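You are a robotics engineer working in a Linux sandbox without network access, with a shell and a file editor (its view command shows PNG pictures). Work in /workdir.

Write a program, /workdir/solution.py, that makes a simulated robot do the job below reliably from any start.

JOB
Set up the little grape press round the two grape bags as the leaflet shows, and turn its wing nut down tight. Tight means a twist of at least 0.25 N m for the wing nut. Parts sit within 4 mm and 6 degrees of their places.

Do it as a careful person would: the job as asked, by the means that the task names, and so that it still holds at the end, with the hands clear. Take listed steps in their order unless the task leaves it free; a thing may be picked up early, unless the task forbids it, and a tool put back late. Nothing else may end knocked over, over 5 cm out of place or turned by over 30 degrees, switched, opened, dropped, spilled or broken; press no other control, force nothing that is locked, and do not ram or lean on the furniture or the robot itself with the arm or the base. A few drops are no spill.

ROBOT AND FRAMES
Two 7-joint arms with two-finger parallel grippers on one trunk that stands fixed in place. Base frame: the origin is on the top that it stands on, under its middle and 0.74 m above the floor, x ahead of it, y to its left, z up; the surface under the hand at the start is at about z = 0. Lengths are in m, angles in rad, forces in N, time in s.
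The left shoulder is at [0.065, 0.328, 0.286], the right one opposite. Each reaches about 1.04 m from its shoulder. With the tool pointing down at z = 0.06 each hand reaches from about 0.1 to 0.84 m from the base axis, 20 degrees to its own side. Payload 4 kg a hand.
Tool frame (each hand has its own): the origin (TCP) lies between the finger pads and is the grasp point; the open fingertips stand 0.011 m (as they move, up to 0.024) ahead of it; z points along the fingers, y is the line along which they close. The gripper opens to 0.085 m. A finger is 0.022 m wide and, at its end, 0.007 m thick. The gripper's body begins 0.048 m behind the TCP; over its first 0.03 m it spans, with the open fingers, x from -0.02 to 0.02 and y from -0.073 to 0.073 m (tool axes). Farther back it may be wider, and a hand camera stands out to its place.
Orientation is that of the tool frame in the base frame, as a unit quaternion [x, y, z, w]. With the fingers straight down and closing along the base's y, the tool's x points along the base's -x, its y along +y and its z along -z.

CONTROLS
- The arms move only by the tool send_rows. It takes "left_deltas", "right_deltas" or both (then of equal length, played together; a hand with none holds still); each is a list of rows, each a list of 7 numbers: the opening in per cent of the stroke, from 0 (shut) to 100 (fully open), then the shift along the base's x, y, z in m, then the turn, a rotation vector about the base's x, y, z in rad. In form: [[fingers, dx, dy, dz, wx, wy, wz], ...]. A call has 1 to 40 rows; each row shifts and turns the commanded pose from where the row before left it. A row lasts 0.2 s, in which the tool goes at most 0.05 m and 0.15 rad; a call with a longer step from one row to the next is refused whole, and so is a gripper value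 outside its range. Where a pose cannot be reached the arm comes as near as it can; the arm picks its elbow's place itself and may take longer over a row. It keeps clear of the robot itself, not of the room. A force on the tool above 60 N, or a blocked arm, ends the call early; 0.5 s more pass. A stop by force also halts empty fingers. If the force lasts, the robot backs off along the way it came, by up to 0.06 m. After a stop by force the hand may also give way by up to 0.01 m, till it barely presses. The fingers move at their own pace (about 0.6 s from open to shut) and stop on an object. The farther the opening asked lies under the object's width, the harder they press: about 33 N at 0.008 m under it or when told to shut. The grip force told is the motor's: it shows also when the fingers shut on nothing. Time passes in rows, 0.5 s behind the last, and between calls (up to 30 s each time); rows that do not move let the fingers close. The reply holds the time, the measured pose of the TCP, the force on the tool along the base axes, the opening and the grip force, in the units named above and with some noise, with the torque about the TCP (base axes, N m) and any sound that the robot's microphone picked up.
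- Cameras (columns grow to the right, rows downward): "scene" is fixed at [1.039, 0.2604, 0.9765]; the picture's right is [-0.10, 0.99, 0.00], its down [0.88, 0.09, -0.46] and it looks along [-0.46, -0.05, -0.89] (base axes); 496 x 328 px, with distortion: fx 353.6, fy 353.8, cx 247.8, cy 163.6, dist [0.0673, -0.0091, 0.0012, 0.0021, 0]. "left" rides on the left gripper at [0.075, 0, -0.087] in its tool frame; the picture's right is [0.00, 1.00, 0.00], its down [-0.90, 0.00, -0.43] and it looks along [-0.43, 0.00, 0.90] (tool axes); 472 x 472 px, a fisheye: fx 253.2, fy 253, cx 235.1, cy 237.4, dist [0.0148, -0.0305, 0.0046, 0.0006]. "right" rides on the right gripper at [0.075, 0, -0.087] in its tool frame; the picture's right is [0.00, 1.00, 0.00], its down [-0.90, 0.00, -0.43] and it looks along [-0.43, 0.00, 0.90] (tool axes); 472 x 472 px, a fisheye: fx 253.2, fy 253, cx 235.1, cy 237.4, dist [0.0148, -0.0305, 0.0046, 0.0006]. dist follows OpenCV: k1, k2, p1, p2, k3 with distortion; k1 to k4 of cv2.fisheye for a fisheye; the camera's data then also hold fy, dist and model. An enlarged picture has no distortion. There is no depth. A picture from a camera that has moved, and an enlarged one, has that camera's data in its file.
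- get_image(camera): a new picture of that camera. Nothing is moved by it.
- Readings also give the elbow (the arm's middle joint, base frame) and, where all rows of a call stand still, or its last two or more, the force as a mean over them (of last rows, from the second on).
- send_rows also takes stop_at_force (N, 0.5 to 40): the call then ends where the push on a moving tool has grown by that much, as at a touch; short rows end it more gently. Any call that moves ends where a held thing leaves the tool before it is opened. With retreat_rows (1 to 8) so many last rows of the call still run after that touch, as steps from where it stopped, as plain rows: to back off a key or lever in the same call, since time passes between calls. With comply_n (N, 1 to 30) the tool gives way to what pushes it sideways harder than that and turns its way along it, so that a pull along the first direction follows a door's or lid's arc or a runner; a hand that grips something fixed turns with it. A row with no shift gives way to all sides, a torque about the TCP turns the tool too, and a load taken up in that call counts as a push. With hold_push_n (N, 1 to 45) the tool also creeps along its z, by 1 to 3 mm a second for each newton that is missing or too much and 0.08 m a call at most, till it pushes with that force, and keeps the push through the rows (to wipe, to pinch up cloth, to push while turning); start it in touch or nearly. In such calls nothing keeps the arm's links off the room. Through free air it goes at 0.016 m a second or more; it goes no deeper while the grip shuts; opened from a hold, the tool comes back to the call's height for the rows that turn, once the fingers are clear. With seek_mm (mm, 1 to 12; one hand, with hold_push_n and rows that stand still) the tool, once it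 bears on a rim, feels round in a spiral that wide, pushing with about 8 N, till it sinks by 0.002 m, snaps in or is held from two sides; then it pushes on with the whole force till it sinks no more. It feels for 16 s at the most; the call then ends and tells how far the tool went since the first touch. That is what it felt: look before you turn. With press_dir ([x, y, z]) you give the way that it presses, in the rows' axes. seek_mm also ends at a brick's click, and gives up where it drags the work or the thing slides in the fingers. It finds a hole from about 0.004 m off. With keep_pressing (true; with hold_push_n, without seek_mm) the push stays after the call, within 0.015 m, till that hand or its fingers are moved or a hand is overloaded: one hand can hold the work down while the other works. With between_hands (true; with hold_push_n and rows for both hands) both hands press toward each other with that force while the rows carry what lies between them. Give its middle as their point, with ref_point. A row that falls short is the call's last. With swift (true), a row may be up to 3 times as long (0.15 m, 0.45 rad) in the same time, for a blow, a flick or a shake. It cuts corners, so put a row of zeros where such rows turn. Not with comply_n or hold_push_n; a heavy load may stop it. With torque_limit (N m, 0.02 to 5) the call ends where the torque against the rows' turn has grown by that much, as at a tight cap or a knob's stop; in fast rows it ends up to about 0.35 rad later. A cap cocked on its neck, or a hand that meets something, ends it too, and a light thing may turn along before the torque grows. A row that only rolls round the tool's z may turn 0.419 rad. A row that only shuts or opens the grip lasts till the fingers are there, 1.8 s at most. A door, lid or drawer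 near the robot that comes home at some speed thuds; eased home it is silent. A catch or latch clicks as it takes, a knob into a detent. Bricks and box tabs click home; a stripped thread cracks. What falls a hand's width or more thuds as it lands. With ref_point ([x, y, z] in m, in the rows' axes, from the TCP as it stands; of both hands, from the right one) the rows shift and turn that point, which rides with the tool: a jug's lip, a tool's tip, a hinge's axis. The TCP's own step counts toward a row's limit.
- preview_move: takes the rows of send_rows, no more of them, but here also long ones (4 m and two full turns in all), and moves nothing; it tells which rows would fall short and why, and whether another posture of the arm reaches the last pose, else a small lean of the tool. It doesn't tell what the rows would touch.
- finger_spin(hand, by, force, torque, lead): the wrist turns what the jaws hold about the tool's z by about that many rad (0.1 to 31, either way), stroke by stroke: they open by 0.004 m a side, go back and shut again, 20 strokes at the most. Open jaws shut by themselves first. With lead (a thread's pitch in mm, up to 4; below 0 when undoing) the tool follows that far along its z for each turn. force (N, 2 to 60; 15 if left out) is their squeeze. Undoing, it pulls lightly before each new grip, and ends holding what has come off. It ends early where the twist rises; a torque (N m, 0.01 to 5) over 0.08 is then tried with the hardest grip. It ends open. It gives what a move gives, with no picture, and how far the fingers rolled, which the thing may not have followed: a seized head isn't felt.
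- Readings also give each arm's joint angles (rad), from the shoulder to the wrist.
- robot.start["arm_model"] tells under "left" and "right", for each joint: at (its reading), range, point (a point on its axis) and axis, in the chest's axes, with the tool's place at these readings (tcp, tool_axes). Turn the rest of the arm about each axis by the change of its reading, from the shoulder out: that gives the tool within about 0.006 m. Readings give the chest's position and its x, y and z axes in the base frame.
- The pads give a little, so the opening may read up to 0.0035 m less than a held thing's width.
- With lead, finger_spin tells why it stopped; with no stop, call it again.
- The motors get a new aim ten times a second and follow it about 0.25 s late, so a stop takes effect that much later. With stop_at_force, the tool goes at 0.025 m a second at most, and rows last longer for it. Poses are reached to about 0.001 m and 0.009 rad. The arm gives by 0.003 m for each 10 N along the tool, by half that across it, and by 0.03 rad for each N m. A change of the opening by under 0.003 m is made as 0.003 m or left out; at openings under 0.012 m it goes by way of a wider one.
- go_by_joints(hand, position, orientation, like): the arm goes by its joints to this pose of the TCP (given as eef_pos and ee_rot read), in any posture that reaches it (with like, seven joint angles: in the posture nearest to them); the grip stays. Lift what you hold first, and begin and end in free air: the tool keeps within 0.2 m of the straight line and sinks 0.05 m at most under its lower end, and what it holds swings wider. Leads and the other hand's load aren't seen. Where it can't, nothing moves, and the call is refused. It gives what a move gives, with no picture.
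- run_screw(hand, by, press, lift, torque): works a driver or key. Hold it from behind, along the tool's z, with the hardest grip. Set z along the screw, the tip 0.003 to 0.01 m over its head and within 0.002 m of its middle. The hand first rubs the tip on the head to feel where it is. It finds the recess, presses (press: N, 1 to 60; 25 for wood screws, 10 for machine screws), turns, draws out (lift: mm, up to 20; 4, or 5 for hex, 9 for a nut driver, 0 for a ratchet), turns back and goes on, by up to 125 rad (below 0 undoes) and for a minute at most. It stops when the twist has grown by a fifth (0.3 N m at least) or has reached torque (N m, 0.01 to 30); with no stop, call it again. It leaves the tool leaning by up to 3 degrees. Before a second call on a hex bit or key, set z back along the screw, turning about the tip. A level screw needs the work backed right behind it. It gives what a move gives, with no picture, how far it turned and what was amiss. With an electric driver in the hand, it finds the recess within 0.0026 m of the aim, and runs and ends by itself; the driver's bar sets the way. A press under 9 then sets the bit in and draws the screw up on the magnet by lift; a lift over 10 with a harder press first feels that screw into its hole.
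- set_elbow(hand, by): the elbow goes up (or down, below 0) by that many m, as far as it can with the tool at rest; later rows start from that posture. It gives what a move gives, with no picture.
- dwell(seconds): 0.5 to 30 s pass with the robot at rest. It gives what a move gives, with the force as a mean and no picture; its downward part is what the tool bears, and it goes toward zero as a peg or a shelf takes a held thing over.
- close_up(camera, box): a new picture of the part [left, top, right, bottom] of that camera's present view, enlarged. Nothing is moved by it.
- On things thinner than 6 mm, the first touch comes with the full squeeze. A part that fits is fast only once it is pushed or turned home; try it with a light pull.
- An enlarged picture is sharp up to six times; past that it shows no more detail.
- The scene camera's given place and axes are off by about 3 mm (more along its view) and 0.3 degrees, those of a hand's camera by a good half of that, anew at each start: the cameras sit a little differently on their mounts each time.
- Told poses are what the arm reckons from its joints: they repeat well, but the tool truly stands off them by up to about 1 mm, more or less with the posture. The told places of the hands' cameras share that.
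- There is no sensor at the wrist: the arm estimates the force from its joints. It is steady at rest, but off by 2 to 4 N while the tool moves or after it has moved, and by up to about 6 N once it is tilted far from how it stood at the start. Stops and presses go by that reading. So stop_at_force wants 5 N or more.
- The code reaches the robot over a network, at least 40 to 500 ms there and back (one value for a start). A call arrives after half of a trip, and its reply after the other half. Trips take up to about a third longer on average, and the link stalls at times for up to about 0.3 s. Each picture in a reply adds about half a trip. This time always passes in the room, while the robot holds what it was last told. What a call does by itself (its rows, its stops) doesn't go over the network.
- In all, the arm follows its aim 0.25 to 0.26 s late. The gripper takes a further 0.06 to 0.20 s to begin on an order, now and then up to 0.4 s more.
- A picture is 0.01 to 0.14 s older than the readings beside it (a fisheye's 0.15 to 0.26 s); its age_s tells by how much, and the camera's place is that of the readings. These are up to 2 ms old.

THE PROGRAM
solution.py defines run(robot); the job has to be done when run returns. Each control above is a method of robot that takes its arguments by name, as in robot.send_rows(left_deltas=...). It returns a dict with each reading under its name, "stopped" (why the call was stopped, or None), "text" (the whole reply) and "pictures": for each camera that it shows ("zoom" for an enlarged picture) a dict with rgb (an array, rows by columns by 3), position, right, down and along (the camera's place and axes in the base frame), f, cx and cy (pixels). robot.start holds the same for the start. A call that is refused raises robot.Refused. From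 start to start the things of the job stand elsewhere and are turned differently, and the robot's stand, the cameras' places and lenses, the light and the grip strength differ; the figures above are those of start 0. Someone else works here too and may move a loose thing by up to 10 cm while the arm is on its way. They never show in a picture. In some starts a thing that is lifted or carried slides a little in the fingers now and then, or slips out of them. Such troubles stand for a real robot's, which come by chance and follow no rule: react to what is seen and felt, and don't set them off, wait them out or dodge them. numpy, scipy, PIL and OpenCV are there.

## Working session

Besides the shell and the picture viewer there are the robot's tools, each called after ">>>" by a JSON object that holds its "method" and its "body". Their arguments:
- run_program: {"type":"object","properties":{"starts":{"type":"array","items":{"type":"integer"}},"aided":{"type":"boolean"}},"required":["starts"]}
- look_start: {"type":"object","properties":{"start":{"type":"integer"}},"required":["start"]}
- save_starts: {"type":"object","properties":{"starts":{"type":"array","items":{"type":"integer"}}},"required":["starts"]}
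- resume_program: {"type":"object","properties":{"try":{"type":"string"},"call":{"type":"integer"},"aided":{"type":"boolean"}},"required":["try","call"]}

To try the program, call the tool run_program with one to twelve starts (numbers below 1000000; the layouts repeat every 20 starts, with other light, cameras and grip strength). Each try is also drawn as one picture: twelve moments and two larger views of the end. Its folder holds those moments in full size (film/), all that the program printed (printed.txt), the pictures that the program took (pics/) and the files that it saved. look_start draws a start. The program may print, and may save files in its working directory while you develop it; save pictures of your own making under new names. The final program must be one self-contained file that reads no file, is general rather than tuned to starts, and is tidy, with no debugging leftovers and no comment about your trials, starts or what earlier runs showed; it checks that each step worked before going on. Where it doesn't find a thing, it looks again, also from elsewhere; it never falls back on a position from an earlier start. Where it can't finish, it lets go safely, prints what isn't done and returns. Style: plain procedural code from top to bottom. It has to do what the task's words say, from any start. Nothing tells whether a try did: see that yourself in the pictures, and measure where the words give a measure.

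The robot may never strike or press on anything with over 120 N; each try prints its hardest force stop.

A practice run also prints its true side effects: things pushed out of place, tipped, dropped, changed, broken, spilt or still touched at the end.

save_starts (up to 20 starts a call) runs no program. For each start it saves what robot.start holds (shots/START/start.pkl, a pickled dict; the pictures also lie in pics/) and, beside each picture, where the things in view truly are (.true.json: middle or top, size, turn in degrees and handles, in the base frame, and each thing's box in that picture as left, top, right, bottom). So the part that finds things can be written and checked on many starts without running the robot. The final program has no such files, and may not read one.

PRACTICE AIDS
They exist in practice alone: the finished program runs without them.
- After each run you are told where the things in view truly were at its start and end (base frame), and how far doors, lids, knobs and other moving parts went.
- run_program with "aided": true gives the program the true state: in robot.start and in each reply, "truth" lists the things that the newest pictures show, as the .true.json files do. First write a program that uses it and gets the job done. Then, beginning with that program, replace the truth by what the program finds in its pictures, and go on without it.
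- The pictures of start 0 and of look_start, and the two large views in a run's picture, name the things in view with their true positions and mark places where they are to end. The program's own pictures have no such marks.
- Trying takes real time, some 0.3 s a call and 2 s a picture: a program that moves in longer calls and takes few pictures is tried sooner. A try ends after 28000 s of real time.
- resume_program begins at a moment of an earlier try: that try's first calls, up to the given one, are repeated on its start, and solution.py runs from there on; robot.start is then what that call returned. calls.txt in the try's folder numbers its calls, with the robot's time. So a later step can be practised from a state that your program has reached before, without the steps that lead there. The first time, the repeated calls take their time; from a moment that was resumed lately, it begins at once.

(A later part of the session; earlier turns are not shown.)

```bash
cd /workdir && cat src/e_reach.py src/f_plan.py
```

```text
# ---------------------------------------------------------------- reach and room

SHOULDERS = {"left": np.array([0.06, 0.33, 0.2858]), "right": np.array([0.06, -0.33, 0.2858])}
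UPPER_ARM, FOREARM, HAND_LENGTH = 0.4207, 0.3144, 0.3095
DOWN = np.diag([1.0, -1.0, -1.0])
MARGINS = ((0.008, 0.0), (0.005, 0.4), (0.003, 1.2), (0.0015, 3.0))


def turns(angles, axis):
    return Rotation.from_rotvec(np.outer(angles, axis)).as_matrix()


def stances_of(hand, poses):
    """Tool poses as stances: the wrist's bearing, reach and height from the shoulder, two leans and a roll.

    The leans turn with the roll, so a load stays upright on the way from one stance to another."""
    poses = np.reshape(poses, (-1, 4, 4))
    wrist = poses[:, :3, 3] - HAND_LENGTH * poses[:, :3, 2] - SHOULDERS[hand]
    bearing = np.arctan2(wrist[:, 1], wrist[:, 0])
    R = turns(-bearing, UP) @ poses[:, :3, :3] @ DOWN
    lean = unit(np.cross(R[:, 2], UP)) * np.arccos(np.clip(R[:, 2, 2:], -1, 1))
    R = R @ Rotation.from_rotvec(-lean).as_matrix()
    return np.c_[bearing, np.hypot(wrist[:, 0], wrist[:, 1]), wrist[:, 2], lean[:, :2],
                 np.arctan2(R[:, 1, 0], R[:, 0, 0])]


def hand_turns(stances):
    lean = Rotation.from_rotvec(np.c_[stances[:, 3:5], np.zeros(len(stances))]).as_matrix()
    return turns(stances[:, 5], UP) @ lean @ DOWN


def poses_of(hand, stances):
    stances = np.atleast_2d(stances)
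    bearing, reach, height = stances[:, :3].T
    poses = np.tile(np.eye(4), (len(stances), 1, 1))
    poses[:, :3, :3] = turns(bearing, UP) @ hand_turns(stances)
    poses[:, :3, 3] = (SHOULDERS[hand] + np.c_[reach * np.cos(bearing), reach * np.sin(bearing), height]
                       + HAND_LENGTH * poses[:, :3, 2])
    return poses


def joints_of(stances):
    """Joint angles with the elbow up, each counted as a right-handed turn of the upright arm."""
    bearing, reach, height = stances[:, :3].T
    cosine = (reach ** 2 + height ** 2 - UPPER_ARM ** 2 - FOREARM ** 2) / (2 * UPPER_ARM * FOREARM)
    elbow = np.arccos(np.clip(cosine, -1, 1))
    shoulder = np.arctan2(reach, height) - np.arctan2(FOREARM * np.sin(elbow), UPPER_ARM + FOREARM * np.cos(elbow))
    M = turns(-shoulder - elbow, (0, 1, 0)) @ hand_turns(stances) * (-1, -1, 1)
    way = np.where(M[:, 0, 2] < 0, -1, 1)
    return np.c_[bearing, shoulder, 0 * bearing, elbow, np.arctan2(way * M[:, 1, 2], way * M[:, 0, 2]),
                 way * np.arccos(np.clip(M[:, 2, 2], -1, 1)), np.arctan2(way * M[:, 2, 1], -way * M[:, 2, 0])]


def strain(stances):
    """How near the arm comes to its limits: 0 when at ease, 1 at the limit, more out of reach."""
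    stances = np.atleast_2d(stances)
    bearing, _, _, elbow, twist, bend, roll = joints_of(stances).T
    roll = np.maximum(np.abs(roll), np.abs(stances[:, 5]))
    return np.clip([(np.abs(bearing) - 2.0) / 0.7, (0.7 - elbow) / 0.45, (elbow - 2.25) / 0.22,
                    (np.abs(twist) - 0.6) / 1.1, (np.abs(bend) - 1.8) / 0.18, (roll - 2.2) / 0.6], 0, None).max(0)


def raised(stances, heights):
    """The stances at those heights at least, drawn in where the arm could not reach them."""
    stances = np.atleast_2d(stances)
    options = np.repeat(stances[:, None], 60, 1)
    options[..., 2] = np.maximum(stances[:, 2], heights)[:, None]
    options[..., 1] -= 0.005 * np.arange(60)
    easy = strain(options.reshape(-1, 6)).reshape(-1, 60) <= np.maximum(1.0, strain(stances))[:, None]
    return options[np.arange(len(stances)), easy.argmax(1)]


def above(hand, T, by):
    stance = stances_of(hand, T)
    return poses_of(hand, raised(stance, stance[:, 2] + by))[0]


def arm_points(hand, stances):
    """For each stance, points on the underside of the upper arm and the forearm, outside of the shoulder's post."""
    bearing, shoulder = joints_of(stances)[:, :2].T
    elbow = UPPER_ARM * np.c_[np.sin(shoulder), np.cos(shoulder)]
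    upper, lower_arm = np.linspace(0.4 * elbow, elbow, 18, axis=1), np.linspace(elbow, stances[:, 1:3], 22, axis=1)
    underside = np.maximum(np.concatenate([upper, lower_arm], 1) - (0, 0.05), (0.1, -1))
    points = np.concatenate([np.insert(underside, 1, y, 2) for y in (-0.045, 0, 0.045)], 1)
    return points @ turns(bearing, UP).transpose(0, 2, 1) + SHOULDERS[hand]


def from_posts(points):
    return np.linalg.norm(points[..., None, :2] - POSTS, axis=-1).min(-1)


def relief(things, centre, size, cell):
    """A map of the heights of things and of the robot's stand, out to size from the centre."""
    low, count = np.asarray(centre)[:2] - size, int(2 * size / cell)
    heights = np.zeros((count, count), np.float32)
    for shape, T in [(SHAPES[t["kind"]], t["pose"]) for t in things] + [(SHAPES["robot"], np.eye(4))]:
        points = apply(T, shape["points"])
        cells = np.rint((points[:, :2] - low) / cell).astype(int)
        inside = ((cells >= 0) & (cells < count)).all(1)
        np.maximum.at(heights, tuple(cells[inside].T), points[inside, 2])
        for piece in (p for p in shape["pieces"] if p["solid"]):
            cells = (apply(T, piece["corners"])[:, :2] - low) / cell
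            a, b = (np.clip(np.ceil(c), 0, count).astype(int) for c in (cells.min(0), cells.max(0)))
            grid = low + cell * np.moveaxis(np.mgrid[a[0]:b[0], a[1]:b[1]], 0, 2)
            normals = piece["normals"] @ T[:3, :3].T
            slope = np.where(np.abs(normals[:, 2]) < 1e-6, 1e-6, normals[:, 2])
            level = (piece["offsets"] + normals @ T[:3, 3] - grid @ normals[:, :2].T) / slope
            top, bottom = level[..., slope > 0].min(2), level[..., slope < 0].max(2)
            patch = heights[a[0]:b[0], a[1]:b[1]]
            np.maximum(patch, np.where(top >= bottom, top, 0), out=patch)
    return {"low": low, "cell": cell, 0: heights}


def heights_under(ground, points, margin):
    """The heights under the points of the relief, which is widened by the margin."""
    if margin not in ground:
        radius = margin / ground["cell"]
        x, y = np.mgrid[-int(radius):int(radius) + 1, -int(radius):int(radius) + 1]
        ground[margin] = cv2.dilate(ground[0], (np.hypot(x, y) <= radius).astype(np.uint8))
    cells = np.clip(np.rint((points[..., :2] - ground["low"]) / ground["cell"]).astype(int), 0, len(ground[0]) - 1)
    return ground[margin][cells[..., 0], cells[..., 1]]


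def headroom(ground, points, margin):
    return (points[..., 2] - heights_under(ground, points, margin)).min(-1)


def tightness(ground, points):
    """A cost for the room that the points have beside things; endless where they have none."""
    cost = np.inf
    for margin, price in MARGINS[::-1]:
        if headroom(ground, points, margin) < 0.002:
            break
        cost = price
    return cost


def whole_relief(things):
    return relief(things, (0.3, 0.1), 1.0, 0.004)


def riding(poses, points):
    return points @ poses[:, :3, :3].transpose(0, 2, 1) + poses[:, None, :3, 3]


def over_the_relief(hand, way, heights, body, ground):
    """The stances of a way, lifted on ramps till the body and the arm clear everything; None if they cannot."""
    tcp = poses_of(hand, way)[:, :3, 3]
    along = np.r_[0, np.cumsum(np.linalg.norm(np.diff(np.c_[tcp[:, :2], 0.05 * way[:, 5]], axis=0), axis=1))]
    for _ in range(8):
        heights = (heights - 2.5 * np.abs(along[:, None] - along)).max(1)
        stances = raised(way, heights)
        points = np.concatenate([riding(poses_of(hand, stances), body), arm_points(hand, stances)], 1)
        lack = np.maximum(0.02 - headroom(ground, points, 0.016), 0)
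        if lack.max() < 0.005:
            return stances if strain(stances).max() <= max(1.15, *strain(way[[0, -1]])) else None
        heights = stances[:, 2] + lack
        if heights.max() > 0.55:
            break
    return None


def carrying_risk(poses, load, ground, table):
    """A cost for a way: its length, weighted by how far and onto what the load would fall."""
    points = riding(poses, load)
    risk = (1 + 12 * points[..., 2].min(1) + 5 * (heights_under(ground, points, 0.016) > 0).any(1)
            + 40 * (~on_table(table, points)).mean(1))
    return risk[1:] @ np.linalg.norm(np.diff(points.mean(1), axis=0), axis=1)


def way_through(*stances):
    """Stances about a centimetre apart, on straight legs through the given ones."""
    legs = []
    for a, b in zip(stances, stances[1:]):
        length = np.abs(b - a) @ ((a[1] + b[1]) / 2 + 0.05, 1, 0, 0.3, 0.3, 0.1)
        legs.append(np.linspace(a, b, int(length / 0.01) + 3))
    return np.concatenate(legs)


def straight_up(stance, height):
    return raised(np.tile(stance, (8, 1)), np.linspace(stance[2], height, 8))


def find_route(hand, start, goal, fingers, load, ground, table):
    """A way from pose to pose in three legs: up, across and down. A load is carried low and over bare table.

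    The way across is straight or bowed; where a post stands in it, the hand swings round close to its shoulder."""
    a, b = stances_of(hand, [start, goal])
    straight, radius = way_through(a, b), (a[1] + b[1]) / 2 + 0.05
    chord = (b - a)[:2] * (radius, 1)
    sideways = np.r_[chord[1] / radius, -chord[0], 0, 0, 0, 0] / (np.linalg.norm(chord) + 0.1)
    bow = np.outer(np.sin(np.linspace(0, np.pi, len(straight))), sideways)
    bowed = [straight + size * bow for size in (0, 0.06, -0.06, 0.12, -0.12, 0.18, -0.18, 0.25, -0.25)]
    rolls = sorted((0, 1.57, -1.57), key=lambda roll: abs(roll - a[5]) + abs(roll - b[5]))
    tucked = [way_through(a, *(np.array([s[0], reach, s[2], 0, 0, roll]) for s in (a, b)), b)
              for reach in (0.45, 0.3, 0.2, 0.17) for roll in rolls]
    for ways, floor in itertools.product((bowed, tucked), np.arange(min(a[2], b[2]), 0.5, 0.06)):
        routes = []
        for way in map(np.copy, ways):
            if len(load):
                way[1:-1, 2] = min(a[2], b[2])
            way = over_the_relief(hand, way, np.maximum(way[:, 2], floor), np.r_[fingers, load], ground)
            if way is not None:
                legs = (straight_up(a, way[0, 2]), way, straight_up(b, way[-1, 2])[::-1])
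                routes.append([poses_of(hand, leg) for leg in legs])
                if not len(load):
                    return routes[0]
        if routes:
            return min(routes, key=lambda route: carrying_risk(route[1], load, ground, table))
    return None


# ---------------------------------------------------------------- where the parts go, and how to hold them

STEPS = (("bag", [flat(0, y, FLOOR) for y in (0.03, -0.03)]),
         ("half", [flat(0, 0, FLOOR, yaw) for yaw in (0, np.pi)]),
         ("staple", [flat(x, 0, FLOOR + EYE[2] - PIN_LENGTH) for x in (EYE[0], -EYE[0])]),
         ("board", [flat(0, 0, FLOOR + 0.05, yaw) for yaw in (0, np.pi)]),
         ("block", [flat(x, 0, FLOOR + 0.08, np.pi / 2) for x in (0.029, -0.029)]),
         ("block", [flat(0, y, FLOOR + 0.102) for y in (0.029, -0.029)]),
         ("plate", [flat(0, 0, FLOOR + 0.124)]),
         ("nut", [flat(0, 0, THREAD_START)]))
LIKE_TURNS = {"bag": 2, "half": 1, "staple": 2, "board": 1, "block": 2, "plate": 18, "nut": 18}
# the turns by which a part that has fallen may have come to lie
TOPPLED = {"staple": [(0, np.pi / 2, 0), (np.pi / 2, 0, 0)], "bag": [(np.pi / 2, 0, 0)],
           "half": [(np.pi / 2, 0, 0), (-np.pi / 2, 0, 0)]}
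RELEASE = 0.006


def expect(trouble):
    if trouble:
        raise RuntimeError(trouble)


def succeeds(world, tries, action, *arguments):
    """Tries an action so many times. Returns whether it went well."""
    for _ in range(tries):
        try:
            action(world, *arguments)
            return True
        except (RuntimeError, ValueError, LookupError, cv2.error, world["robot"].Refused) as trouble:
            print("Trouble:", trouble)
            note("TROUBLE", str(trouble)[:200], "" if isinstance(trouble, RuntimeError) else "CRASH " + __import__("traceback").format_exc(), world["busy"] and tool(world, world["busy"])[:3, 3])
    return False


def the_pan(world):
    pans = [thing for thing in world["things"] if thing["kind"] == "pan"]
    expect(not pans and "the pan is not found")
    return pans[0]


def free_places(world, step):
    taken = [thing["seat"] for thing in world["things"] if thing.get("step") == step]
    return [(seat, place) for seat, place in enumerate(STEPS[step][1]) if seat not in taken]


def open_steps(world):
    return [step for step in range(len(STEPS)) if free_places(world, step)]


def middle_of(thing):
    return apply(thing["pose"], SHAPES[thing["kind"]]["middle"])


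def distance(thing, other):
    return np.linalg.norm(middle_of(thing) - middle_of(other))


def pinches(kind, upright):
    """Where a part can be pinched: middle, bearing of the closing line, width and cost."""
    if kind == "half":
        slats = np.pi / 2 + 0.1537 * np.arange(-9, 10, 2)
        rim = [((0.0702 * np.cos(a), 0.0702 * np.sin(a), 0.092), a, 0.0105, 3 * abs(a - np.pi / 2)) for a in slats]
        ends = [((0.0691 * np.cos(a), 0.0691 * np.sin(a), z), a, 0.0082, 2)
                for a in slats[[0, -1]] for z in (0.038, 0.046)]
        return rim[2:-2] if upright else rim + ends
    if kind == "plate":
        return [((0, 0, 0.016), a, 0.036, 0) for a in np.radians(np.arange(0, 180, 15))]
    if kind == "staple":
        across = [((x, 0, z), np.pi / 2, 0.034, cost)
                  for x, z, cost in ((0, 0.047, 0), (0.006, 0.038, 6), (-0.006, 0.038, 6))]
        return across + ([] if upright else [((0, y, 0.053), 0, 0.0098, 4) for y in (0.008, -0.008)])
    y, z, width, offsets = {"bag": (0, 0.029, 0.0416, (0, 0.012, 0.019, 0.025)), "nut": (0, 0.016, 0.034, (0,)),
                            "board": (0.029, 0.021, 0.02, (0, 0.012, 0.016, 0.02, 0.024)),
                            "block": (0, 0.011, 0.022, (0, 0.012, 0.018, 0.023, 0.028))}[kind]
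    return [((x, y, z), np.pi / 2, width, (x / 0.025) ** 2) for x in {*offsets, *np.negative(offsets)}]


@functools.lru_cache(maxsize=None)
def grips_of(kind, upright):
    """Tool poses in the part's frame, with their widths and costs."""
    grips = []
    for (middle, bearing, width, cost), flip, tilt, depth in itertools.product(
            pinches(kind, upright), (0, np.pi), np.radians(np.arange(-150, 151, 6)), (0.01, 0.007, 0.004, 0.001)):
        R = turn((0, 0, bearing + flip + np.pi / 2)) @ turn((0, tilt, 0)) @ DOWN
        tcp = middle + (depth - linkage(width)[1]) * R[:, 2]
        grips.append((pose(tcp, R), width, cost + (0.01 - depth) ** 2 / 0.007 ** 2))
    return tuple(map(np.array, zip(*grips)))


def is_upright(thing):
    return bool(thing["pose"][2, 2] > 0.7)


def alike(kind, T):
    """All poses in which the part fills the same place."""
    return [T @ flat(0, 0, 0, 2 * np.pi * k / LIKE_TURNS[kind]) for k in range(LIKE_TURNS[kind])]


def effort(world, hand, poses, most_lean=1.05):
    """A cost for tool poses: for strain, for lean, and for being like one at which the hand has failed."""
    stances = stances_of(hand, poses)
    lean, load = np.hypot(stances[:, 3], stances[:, 4]), strain(stances)
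    failures = sum((np.linalg.norm(poses[:, :3, 3] - T[:3, 3], axis=1) < 0.05)
                   & (np.einsum("nij,ij->n", poses[:, :3, :3], T[:3, :3]) > 2.85) for T in world["failures"][hand])
    return np.where((load <= 1) & (lean <= most_lean), 3 * load ** 2 + 2 * lean ** 2 + 3 * failures, np.inf)


def fingers_at(T, held_width, width):
    """Points of the gripper opened to a width, its tips as far forward as they are on the held thing."""
    return apply(T, skin(gripper(width)) + (linkage(held_width)[1] - linkage(width)[1]) * UP)


def arm_has_room(hand, poses, ground, posts):
    """Whether the arm and the wrist clear everything, and the hand's body the robot's own posts."""
    body = skin(gripper(STROKE))
    arm = np.concatenate([riding(poses, body[body[:, 2] < -0.17]), arm_points(hand, stances_of(hand, poses))], 1)
    palm = riding(poses, body[body[:, 2] < -0.06])
    return min(headroom(ground, arm, 0.024).min(), headroom(posts, palm, 0.024).min()) > 0.015


def plan_move(world, thing, targets, most_lean=1.05, skew=0.0):
    """The best hand, grip and target, out of (pose, cost) pairs, to carry a thing there; None if there is none.

    With a skew the hand takes the thing leaning across its closing line, and the thing rolls square in the grip."""
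    grips, widths, costs = grips_of(thing["kind"], is_upright(thing))
    others = [t for t in world["things"] if t is not thing]
    takes = grips @ twisted(np.eye(4), np.array([0, 0, 0, skew, 0, 0]), 0.015 * UP)
    picks = thing["pose"] @ takes
    whole, posts = whole_relief(others), whole_relief([])
    with_it, without = (relief(some, thing["pose"][:3, 3], 0.3, 0.001) for some in (others + [thing], others))
    there = relief(others, targets[0][0][:3, 3], 0.3, 0.001)

    @functools.lru_cache(maxsize=None)
    def at_pick(i):
        shut = tightness(without, fingers_at(picks[i], widths[i], widths[i]))
        return min((max(shut, tightness(with_it, fingers_at(picks[i], widths[i], opening))), opening)
                   for opening in widths[i] + np.array([0.02, 0.012, 0.03, 0.007]))

    @functools.lru_cache(maxsize=None)
    def at_target(k, i):
        T = targets[k][0] @ grips[i]
        return tightness(there, np.concatenate([fingers_at(T, widths[i], widths[i] + more) for more in (0, RELEASE)]))

    options, best = [], None
    for hand in HANDS:
        so_far = costs + effort(world, hand, picks) + 20 * abs(skew)
        some = np.flatnonzero(np.isfinite(so_far))
        for k, (target, price) in enumerate(targets if len(some) else ()):
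            total = so_far[some] + price + effort(world, hand, target @ grips[some], most_lean)
            options += [(c, hand, k, i) for c, i in zip(total, some) if np.isfinite(c)]
    for cost, hand, k, i in sorted(options):
        limit = best["cost"] if best else np.inf
        if cost >= limit:
            break
        if cost + at_pick(i)[0] < limit and cost + at_pick(i)[0] + at_target(k, i) < limit and arm_has_room(
                hand, np.array([picks[i], targets[k][0] @ grips[i]]), whole, posts):
            best = {"cost": cost + at_pick(i)[0] + at_target(k, i), "hand": hand, "thing": thing, "take": takes[i],
                    "grip": grips[i], "width": widths[i], "opening": at_pick(i)[1], "choice": k}
    return best


def cheapest(plans):
    return min(filter(None, plans), key=lambda plan: plan["cost"], default=None)


def free_spots(world, thing):
    """Places on the table with room for a part and for the fingers round it, the handiest first."""
    ground = whole_relief([t for t in world["things"] if t is not thing])
    grid = ground_grid(ground["low"], ground["cell"], ground[0].shape)
    bare = cv2.morphologyEx(on_table(world["bare"], grid).astype(np.uint8), cv2.MORPH_CLOSE, np.ones((5, 5)))
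    room = cv2.distanceTransform(bare * (ground[0] == 0), cv2.DIST_L2, 5) * ground["cell"]
    room -= SHAPES[thing["kind"]]["radius"]
    awkward = np.min([np.abs(np.linalg.norm(grid[..., :2] - at[:2], axis=2) - 0.45) for at in SHOULDERS.values()], 0)
    awkward += 4 * np.maximum(0.28 - from_posts(grid), 0)
    far = np.linalg.norm(grid - the_pan(world)["pose"][:3, 3], axis=2)
    merit, spots = np.where(room > 0.01, np.minimum(room, 0.05) - awkward / 5 - far / 20, -np.inf), []
    while len(spots) < 4 and np.isfinite(merit.max()):
        spots.append(grid[np.unravel_index(merit.argmax(), merit.shape)])
        merit[np.linalg.norm(grid - spots[-1], axis=2) < 0.1] = -np.inf
    return spots


def toppled(kind):
    """The poses in which a part lies on the table when it is not upright, but for their place and bearing."""
    lying = [pose(R=turn(vec)) for vec in TOPPLED.get(kind, ())]
    return [shifted(T, -apply(T, SHAPES[kind]["corners"])[:, 2].min() * UP) for T in lying]


def rests_at(kind, spot):
    """Poses in which a part is put down with its middle over a spot, turned every way; a staple has to lie."""
    rests = [T for rest in toppled(kind) for T in alike(kind, rest)] if kind == "staple" else [np.eye(4)]
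    return [flat(*spot, yaw) @ shifted(rest, -apply(rest, SHAPES[kind]["middle"]) * (1, 1, 0))
            for rest in rests for yaw in np.radians(np.arange(0, 360, 30))]


def plan_stop(world, thing, stops):
    """The best move of a thing to one of the stops on the table, which are (pose, cost) pairs."""
    for skews in ((0,), (0.17, -0.17), (0.3, -0.3)) if stops else ():
        plan = cheapest(plan_move(world, thing, stops, skew=skew) for skew in skews)
        if plan:
            return dict(plan, stop=stops[plan["choice"]][0])
    return None


def plan_removal(world, things):
    """The move of the first of the things that can be taken to a free spot, well away from where it is."""
    for thing in things:
        spots = sorted(free_spots(world, thing), key=lambda spot: np.linalg.norm(spot - middle_of(thing)) < 0.15)
        for spot in spots[:2]:
            plan = plan_stop(world, thing, [(T, 0) for T in rests_at(thing["kind"], spot)])
            if plan:
                return plan
    return None


def plan_part(world, loose, targets):
    """The next move that brings one of the loose parts of a kind to a target.

    It goes there at once, or by way of the table, or a neighbour that is in the fingers' way goes first."""
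    kind = loose[0]["kind"]
    most_lean = 0.01 if kind == "nut" else 1.05
    ready = [thing for thing in loose if is_upright(thing) or kind == "staple"]
    plan = cheapest(plan_move(world, thing, targets, most_lean) for thing in ready)
    for thing in loose:
        rest = dict(world, things=[t for t in world["things"] if t is not thing])
        for spot in () if plan else free_spots(world, thing):
            onward = [(T, plan_move(rest, dict(thing, pose=T), targets, most_lean)) for T in rests_at(kind, spot)]
            plan = plan_stop(world, thing, [(T, move["cost"]) for T, move in onward if move])
            if plan:
                break
    near = [t for t in world["things"] if t["kind"] in LIKE_TURNS and t["kind"] != "staple" and "step" not in t
            and 0 < distance(t, loose[0]) < 0.07 + SHAPES[kind]["radius"] + SHAPES[t["kind"]]["radius"] / 2]
    return plan or plan_removal(world, sorted(near, key=lambda t: distance(t, loose[0])))
```

```bash
cd /workdir && cat src/g_move.py src/h_look.py
```

```text
# ---------------------------------------------------------------- moving the arms

JOINT_SIGNS = {"left": np.array([-1, 1, 1, 1, 1, 1, 1]), "right": np.array([1, 1, -1, 1, -1, 1, -1])}
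PARKED = {"left": np.array([1.3, 0.32, 0.42, 0, 0, 0]), "right": np.array([-1.3, 0.32, 0.42, 0, 0, 0])}
STRETCHED = np.array([0, 0.45, 0.42, 0, -1.3, 0])


def tool(world, hand):
    reading = world["reading"]
    return pose(reading[hand + "_eef_pos"], Rotation.from_quat(reading[hand + "_ee_rot"]).as_matrix())


def jaw_width(world, hand):
    return world["reading"][hand + "_gripper_width"]


def joints(world, hand):
    return world["reading"][hand + "_joint angles"] * JOINT_SIGNS[hand]


def holds(world, hand):
    return world["opening"][hand] == 0 and jaw_width(world, hand) > 0.004


def play(world, hand, steps, **options):
    """Plays steps of six numbers at the hand's present opening. Returns why they were stopped, or None."""
    rows = [[100 * world["opening"][hand] / STROKE, *map(float, step)] for step in steps]
    for first in range(0, len(rows), 40):
        world["reading"] = world["robot"].send_rows(**{hand + "_deltas": rows[first:first + 40]}, **options)
        if world["reading"]["stopped"]:
            return world["reading"]["stopped"]
    return None


def set_jaws(world, hand, width):
    world["opening"][hand] = float(np.clip(width, 0, STROKE))
    play(world, hand, np.zeros((3, 6)))


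def steps_between(A, B):
    return np.c_[B[:, :3, 3] - A[:, :3, 3], rotvec(B[:, :3, :3] @ A[:, :3, :3].transpose(0, 2, 1))]


def steps_along(poses, stride, eased=True):
    """Steps through the poses, none longer than the stride."""
    poses = np.array(poses)
    steps = steps_between(poses[:-1], poses[1:])
    lengths = np.maximum(np.linalg.norm(steps[:, :3], axis=1), np.linalg.norm(steps[:, 3:], axis=1) / 3)
    marks = np.r_[0, np.cumsum(lengths + 1e-9)]
    if marks[-1] < 1e-5:
        return np.zeros((0, 6))
    share = np.linspace(0, 1, int((1.5 if eased else 1) * marks[-1] / stride) + 2)
    at = np.minimum(marks[-1] * (share * share * (3 - 2 * share) if eased else share), marks[-1])
    path = np.tile(np.eye(4), (len(at), 1, 1))
    path[:, :3, :3] = Slerp(marks, Rotation.from_matrix(poses[:, :3, :3]))(at).as_matrix()
    path[:, :3, 3] = np.c_[tuple(np.interp(at, marks, poses[:, k, 3]) for k in range(3))]
    return steps_between(path[:-1], path[1:])


def glide(world, hand, *goals, stride=0.012):
    """Straight moves through free air."""
    poses = [tool(world, hand), *goals]
    return play(world, hand, np.concatenate([steps_along(leg, stride) for leg in zip(poses, poses[1:])]
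                                            + [np.zeros((1, 6))]))


def feel(world, hand, goals, force):
    """A slow move through the goals that ends at a touch."""
    return play(world, hand, steps_along([tool(world, hand), *goals], 0.004, False), stop_at_force=force)


def go_by_joints(world, hand, stance):
    T = poses_of(hand, stance)[0]
    world["reading"] = world["robot"].go_by_joints(
        hand=hand, position=T[:3, 3].tolist(), orientation=Rotation.from_matrix(T[:3, :3]).as_quat().tolist(),
        like=(joints_of(stance[None])[0] * JOINT_SIGNS[hand]).tolist())


def keep_posture(world, hand):
    """Brings an elbow that has wandered sideways back up; high over the table, the arm goes back by its joints."""
    stance = stances_of(hand, tool(world, hand))[0]
    wanted = joints_of(stance[None])[0]
    if stance[2] > 0.41 and not world["load"] and np.abs(joints(world, hand) - wanted).max() > 0.6:
        succeeds(world, 1, go_by_joints, hand, stance)
    elif world["reading"][hand + "_elbow"][2] < SHOULDERS[hand][2] + UPPER_ARM * np.cos(wanted[1]) - 0.015:
        world["reading"] = world["robot"].set_elbow(hand=hand, by=0.3)
    note("posture", joints(world, hand) - wanted)


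def standing(world):
    """The things that are not in a hand."""
    return [thing for thing in world["things"] if thing is not world["load"]]


def travel(world, hand, goal):
    """Takes the tool over everything to the goal, once the other hand is out of the way."""
    other = HANDS[hand == "left"]
    if world["busy"] == other:
        park(world, other)
    world["busy"] = hand
    fingers, load = skin(gripper(max(jaw_width(world, hand), world["opening"][hand])))[::3], np.zeros((0, 3))
    if world["load"]:
        load = apply(world["load"]["held"], skin(SHAPES[world["load"]["kind"]])[::3])
    route = find_route(hand, tool(world, hand), goal, fingers, load, whole_relief(standing(world)),
                       table_top(world["bare"]))
    expect(route is None and "no free way for the %s hand" % hand)
    stride = 0.03 if world["load"] else 0.048
    expect(play(world, hand, np.concatenate([steps_along(leg, stride) for leg in route] + [np.zeros((1, 6))])))
    note("joints", hand, np.array(world["reading"][hand + "_joint angles"]) * JOINT_SIGNS[hand] - joints_of(stances_of(hand, goal))[0])
    keep_posture(world, hand)
    short, angle = gap(tool(world, hand), goal)
    if short > 0.01 or angle > 0.06:
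        glide(world, hand, above(hand, tool(world, hand), 0.04))
        raise RuntimeError("the %s hand fell short of its goal" % hand)


def park(world, hand):
    """Takes the hand up and out to the side. A wrist that has flipped over is stretched out to turn it back."""
    travel(world, hand, poses_of(hand, PARKED[hand])[0])
    for stance in (STRETCHED, PARKED[hand]) if joints(world, hand)[5] < 0 else ():
        travel(world, hand, poses_of(hand, stance)[0])


def unfold(world):
    """Lifts both hands and brings the arms into the elbow-up posture, out at the sides."""
    for hand in HANDS:
        glide(world, hand, above(hand, tool(world, hand), 0.41 - tool(world, hand)[2, 3]), stride=0.04)
    for hand in HANDS:
        go_by_joints(world, hand, PARKED[hand])
    world["busy"] = None


# ---------------------------------------------------------------- looking

CAMERA = pose((0.075, 0, -0.087), np.array([[0, 1, 0], [-0.903, 0, -0.43], [-0.43, 0, 0.903]]).T)
COUNTS = {"pan": 1, "holder": 1, "bag": 2, "half": 2, "staple": 2, "board": 2, "block": 4, "plate": 1, "nut": 1}
UPRIGHT = {kind: [flat(0, 0, 0.004 * (kind == "staple"))] for kind in COUNTS}
# hand, bearing, reach and roll of the views from which the table is searched
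OVERVIEWS = ((("left", 1.1, 0.3, 0), ("left", 0.9, 0.52, 0), ("left", 0.2, 0.56, 0), ("left", -0.5, 0.52, 0),
              ("left", -0.6, 0.3, 0), ("right", -0.5, 0.45, 0), ("right", 0.5, 0.52, 0), ("right", 0.9, 0.3, 0)),
             (("right", 0.2, 0.3, 1.5), ("right", 1.0, 0.5, -1.5), ("right", -0.6, 0.3, -1.5),
              ("left", -0.9, 0.42, 1.5), ("left", -0.2, 0.4, -1.5), ("left", 0.5, 0.4, 1.5), ("left", 1.2, 0.42, -1.5)))


def solids(things, growth=0.0):
    return [(SHAPES[thing["kind"]], thing["pose"], growth) for thing in things]


def the_press(world):
    """The pan and the parts that are in their places."""
    return [thing for thing in world["things"] if thing["kind"] == "pan" or "step" in thing]


def lose(thing, how):
    """Notes that a thing has to be searched for, and breaks off what was being done."""
    thing["lost"] = True
    raise RuntimeError("the %s %s" % (thing["kind"], how))


def look(world, hand, points=None):
    """A picture from a hand's camera; with points, the part of it round them, enlarged."""
    robot = world["robot"]
    if points is None:
        picture = robot.get_image(camera=hand)["pictures"][hand]
    else:
        lens = dict(robot.start["pictures"][hand], pose=tool(world, hand) @ CAMERA @ world["mounts"][hand])
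        pixels, limit = project(lens, points), np.array(lens["rgb"].shape[1::-1])
        half = np.clip(np.ptp(pixels, axis=0).max() / 2 + 12, 40, 170)
        centre = np.clip((pixels.min(0) + pixels.max(0)) / 2, half + 30, limit - half - 30)
        box = [int(v) for v in (*centre - half, *centre + half)]
        picture = robot.close_up(camera=hand, box=box)["pictures"]["zoom"]
    axes = Rotation.from_matrix(np.stack([picture["right"], picture["down"], picture["along"]], 1)).as_matrix()
    told = pose(picture["position"], axes)
    own_body = [(SHAPES["robot"], np.eye(4), 0), (gripper(jaw_width(world, hand)), tool(world, hand), 0.0015)]
    return dict(picture, hand=hand, told=told, pose=told @ world["mounts"][hand], blockers=own_body)


def outline_of(thing):
    return apply(thing["pose"], SHAPES[thing["kind"]]["corners"])


def refit(world, views, thing, spans, starts=None, **options):
    """Fits a thing to the views, with the others in the way, from its pose or from the best of several starts."""
    near = solids([t for t in world["things"] if t is not thing and distance(t, thing) < 0.35], 0.0005)
    fits = [fit(views, SHAPES[thing["kind"]], T, spans, near, **options) for T in starts or [thing["pose"]]]
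    return max(fits, key=lambda result: result[1] * min(result[2], 40))


def choose(found, counts):
    """The likeliest things, so many of each kind; what several views agree on counts more."""
    def agree(a, b):
        turned = abs(wrap(yaw_of(a["pose"]) - yaw_of(b["pose"]), 2 * np.pi / LIKE_TURNS.get(a["kind"], 1)))
        return a["kind"] == b["kind"] and distance(a, b) < 0.02 and turned < 0.25

    def clash(a, b):
        return {a["kind"], b["kind"]} != {"staple", "holder"} and distance(a, b) < (
            0.1 if "pan" in (a["kind"], b["kind"]) else 0.03)

    chosen = []
    for thing in sorted(found, key=lambda a: -a["score"] - 0.05 * min(3, sum(agree(a, b) for b in found))):
        likely = thing["score"] > (0.4 if thing["lost"] else 0.55)
        wanted = sum(t["kind"] == thing["kind"] for t in chosen) < counts[thing["kind"]]
        if likely and wanted and not any(clash(thing, t) for t in chosen):
            chosen.append(thing)
    return chosen


def missing(world):
    """How many things of each kind are not known."""
    counts = {kind: count - sum(t["kind"] == kind for t in world["things"]) for kind, count in COUNTS.items()}
    return {kind: count for kind, count in counts.items() if count > 0}


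def survey(world):
    """Looks over the whole table from above for the things that are not known."""
    counts, views, found = missing(world), [], []
    wanted = {kind: UPRIGHT[kind] + toppled(kind) * (kind in world["fallen"]) for kind in counts}
    colours = {"print", *(LOOKS[kind][0] for kind in counts)}
    decoys = [t for t in world["things"] if colours & {piece["colour"] for piece in SHAPES[t["kind"]]["pieces"]}]
    for overviews in OVERVIEWS:
        for hand, bearing, reach, roll in overviews:
            travel(world, hand, poses_of(hand, np.array([bearing, reach, 0.42, 0, 0, roll]))[0])
            views.append(look(world, hand))
            world["bare"] |= table_seen(views[-1])
            found += [dict(thing, view=views[-1], lost=thing["kind"] in world["fallen"]) for thing in
                      find_things(views[-1], wanted, tool(world, hand)[:3, 3], 0.45, 0.0025, solids(decoys, 0.004))]
        if sum(thing["score"] > 0.68 for thing in choose(found, counts)) == sum(counts.values()):
            break
    world["things"] += choose(found, {kind: count + 2 * (kind in world["fallen"]) for kind, count in counts.items()})
    if not any(thing["kind"] == "leaflet" for thing in world["things"]):
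        world["things"].append(find_leaflet(views, world["bare"]))


def sharpen(world):
    """Fits each newly found thing to the view that it was found in."""
    for thing in world["things"]:
        view = thing.pop("view", None)
        if view and thing["kind"] != "pan":
            view["pose"] = view["told"] @ world["mounts"][view["hand"]]
            T, share, _ = refit(world, [view], thing, freedom((0.008, 0.008, 0), (0, 0, 9)))
            if share > 0.5:
                thing["pose"] = T


def calibrate(world, hand):
    """Finds how a hand's camera truly sits, and where the pan is, from three views of the pan."""
    pan, shape, views = the_pan(world), SHAPES["pan"], []
    for roll in (-1.9, 0, 1.9):
        hover_over(world, hand, pan["pose"][:3, 3], roll)
        views.append(look(world, hand, apply(pan["pose"], np.c_[circle(0.125), np.full(24, 0.05)])))
    spans = freedom((0.008, 0.008, 0.005), (0.3, 0.3, 6))
    for yaws in ((0,), np.radians(np.arange(0, 360, 10))):
        rough = refit(world, views[1:2], pan, spans, [pan["pose"] @ flat(0, 0, 0, yaw) for yaw in yaws])[0]
        starts = [flat(*rough[:2, 3] + by, z, yaw_of(rough))
                  for by in circle(0.003, 3) for z in np.linspace(-0.015, 0.015, 7)]
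        fits = [refit(world, [view], pan, spans, starts) for view in views]
        if np.mean([share for _, share, _ in fits]) > 0.8:
            break
    expect(min(share for _, share, _ in fits) < 0.6 and "the pan is not seen clearly")
    note("calibrate", hand, [(round(f[1], 2), f[2]) for f in fits])
    first = flat(*fits[1][0][:2, 3], 0, yaw_of(fits[1][0]))
    normal = np.diag(np.repeat([0.003, 0.003, 0.1, 0.0004, 0.0004, 0.0004], 3) ** -2.0)
    right = np.zeros(18)
    for n, (view, (T, _, _)) in enumerate(zip(views, fits)):
        profile = edge_profiles(view, shape, T, 0.002)
        rest, weight = pull(profile, np.zeros(len(profile["index"])), 1.5)
        rest += ((profile["points"] - apply(first, shape["points"][profile["index"]])) * profile["slope"]).sum(1)
        own, axes = -twist_slope(profile, view["pose"][:3, 3]), view["pose"][:3, :3]
        slope = np.c_[own[:, :3] @ axes, own[:, 3:] @ axes, twist_slope(profile, first[:3, 3])[:, [0, 1, 5]],
                      np.kron(np.eye(3)[n], own[:, :3])]
        normal += slope.T @ (weight[:, None] * slope) / 4
        right += slope.T @ (weight * rest) / 4
    x = np.linalg.solve(normal, right)
    world["mounts"][hand] = world["mounts"][hand] @ pose(x[:3], turn(x[3:6]))
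    pan["pose"] = twisted(first, np.array([x[6], x[7], 0, 0, 0, x[8]]), first[:3, 3])
    note("  mount", x[:3] * 1000, np.degrees(x[3:6]), "pan", pan["pose"][:2, 3], np.degrees(yaw_of(pan["pose"])), x[9:] * 1000)


def locate(world, hand, thing):
    """Brings a loose thing's pose up to date from the hand's camera. Returns whether it was seen."""
    view = look(world, hand)
    others = [t for t in world["things"] if t is not thing]
    guesses = [thing["pose"]]
    if thing.get("astray"):
        spans = freedom((0.004, 0.004, 0.003), (3, 3, 5))
    else:
        spans = freedom((0.006, 0.006, 0), (0, 0, 8))
        blockers = solids([t for t in others if t["kind"] != "holder"])
        found = find_things(view, {thing["kind"]: UPRIGHT[thing["kind"]]}, middle_of(thing), 0.22, 0.002, blockers)
        guesses += [t["pose"] for t in found if t["score"] > 0.6]
    fits = [fit([view], SHAPES[thing["kind"]], T, spans, solids(others, 0.0005)) for T in guesses]
    best = max(range(len(fits)), key=lambda k: fits[k][1] * (fits[k][2] > 20) + 0.05 * (k == 0))
    note("locate", thing["kind"], [(round(f[1], 2), f[2], np.round(1000 * gap(f[0], thing["pose"])[0], 1)) for f in fits])
    if fits[best][1] < 0.6:
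        return False
    thing["pose"] = min(alike(thing["kind"], fits[best][0]), key=lambda T: gap(T, thing["pose"])[1])
    return True


def hover_over(world, hand, point, roll):
    """Takes the hand to where its camera looks down on a point, clear of the robot's posts and of all things."""
    spots = np.concatenate([circle(radius, 24, point[:2]) for radius in np.arange(0, 0.3, 0.015)])
    point = np.r_[spots[np.argmax((from_posts(spots) > 0.2) & (spots[:, 0] > min(0.06, point[0] - 1e-6)))], 0]
    bearing, reach = stances_of(hand, pose(point, DOWN))[0, :2]
    stance = np.array([bearing, min(reach, 0.65), 0.3, 0, 0, roll])
    poses = poses_of(hand, raised(np.tile(stance, (5, 1)), np.linspace(0.3, 0.46, 5)))
    room = headroom(whole_relief(world["things"]), riding(poses, skin(gripper(STROKE))[::3]), 0.024)
    travel(world, hand, poses[np.argmax(np.minimum(room, 0.02))])


def look_for(world, hand, thing):
    """Looks from higher up, and from several sides, for a thing that is not where it was."""
    for roll in () if thing.get("astray") else (0, 1.8, -1.8):
        hover_over(world, hand, middle_of(thing), roll)
        if locate(world, hand, thing):
            return
    lose(thing, "is not where it was")


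def sight_load(world, hand, views):
    """Finds how the load sits between the fingers. Returns whether it is seen there."""
    load, T = world["load"], tool(world, hand)
    expect(not holds(world, hand) and "the %s has left the fingers" % load["kind"])
    shape, before, pads = SHAPES[load["kind"]], T @ load["held"], apply(T, 0.015 * UP)
    spans = freedom((0.006, 0.0015, 0.006), (2.5, 8, 2.5), T[:3, :3])
    slides = list(itertools.product((0, -0.01, 0.01), (0,), (0, 0.01), (0,), (0, -0.25, 0.25, -0.5, 0.5), (0,)))
    for some in (slides[:1], slides):
        starts = [twisted(before, (np.reshape(slide, (2, 3)) @ T[:3, :3].T).ravel(), pads) for slide in some]
        found, share, _ = max((fit(views, shape, start, spans, about=pads) for start in starts),
                              key=lambda result: result[1] * min(result[2], 100))
        if share > 0.75:
            break
    # One picture tells depth poorly: the first after the grip shows by how much, and only a clear slide changes it.
    sight = T[:3, :3] @ turn((0, -0.63, 0))
    across, _, depth = (apply(found @ inv(before), pads) - pads) @ sight
    if load["depth_error"] is None:
        load["depth_error"] = np.clip(depth, -0.002, 0.006) if abs(across) < 0.002 else 0.0015
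    slid = abs(across) > 0.0015 or abs(depth - load["depth_error"]) > 0.004
    found = fit(views, shape, shifted(found, -(load["depth_error"] if slid else depth) * sight[:, 2]),
                freedom((0.0015, 0.0015, 0.0004), (2.5, 3, 2.5), sight), about=pads, search=False)[0]
    note("load", load["kind"], round(share, 2), 0, len(some), np.array([across, depth]) * 1000, (apply(inv(T) @ found @ inv(load["held"]), (0, 0, 0.015)) - (0, 0, 0.015)) * 1000, np.degrees(rotvec((inv(T) @ found @ inv(load["held"]))[:3, :3])), "w", jaw_width(world, hand))
    if share > 0.5:
        load["pose"], load["held"] = found, inv(T) @ found
    return share > 0.5


def joined(things, frame):
    """One model of several things, in the given frame."""
    pieces = []
    for thing in things:
        T = inv(frame) @ thing["pose"]
        for piece in SHAPES[thing["kind"]]["pieces"]:
            lines, normals = piece["lines"] @ T[:3, :3].T, piece["normals"] @ T[:3, :3].T
            lines[:, :2] += T[:3, 3]
            pieces.append(dict(piece, lines=lines, normals=normals, offsets=piece["offsets"] + normals @ T[:3, 3],
                               corners=apply(T, piece["corners"]), middle=apply(T, piece["middle"])))
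    return model(pieces)


def move_press(world, T):
    """Notes a new pose of the pan, and of all that stands in it."""
    pan, level = the_pan(world), flat(*T[:2, 3], 0, yaw_of(T))
    for thing in (t for t in world["things"] if "step" in t):
        thing["pose"] = level @ inv(pan["pose"]) @ thing["pose"]
    pan["pose"] = level


def sight_press(world, views):
    """Brings the pose of the press up to date, as this camera sees it."""
    before = the_pan(world)["pose"]
    marks = [thing for thing in the_press(world) if thing["kind"] in ("pan", "half")]
    others = [t for t in world["things"] if not any(t is mark for mark in marks)]
    spans = freedom((0.003, 0.003, 0), (0, 0, 1.5))
    T, share, _ = fit(views, joined(marks, before), before, spans, solids(others, 0.001))
    note("press", round(share, 2), 0, (T[:3, 3] - before[:3, 3]) * 1000, T[2, 3] * 1000, np.degrees(wrap(yaw_of(T) - yaw_of(before))))
    if share < 0.5:
        lose(the_pan(world), "is not where it was")
    move_press(world, T)
```

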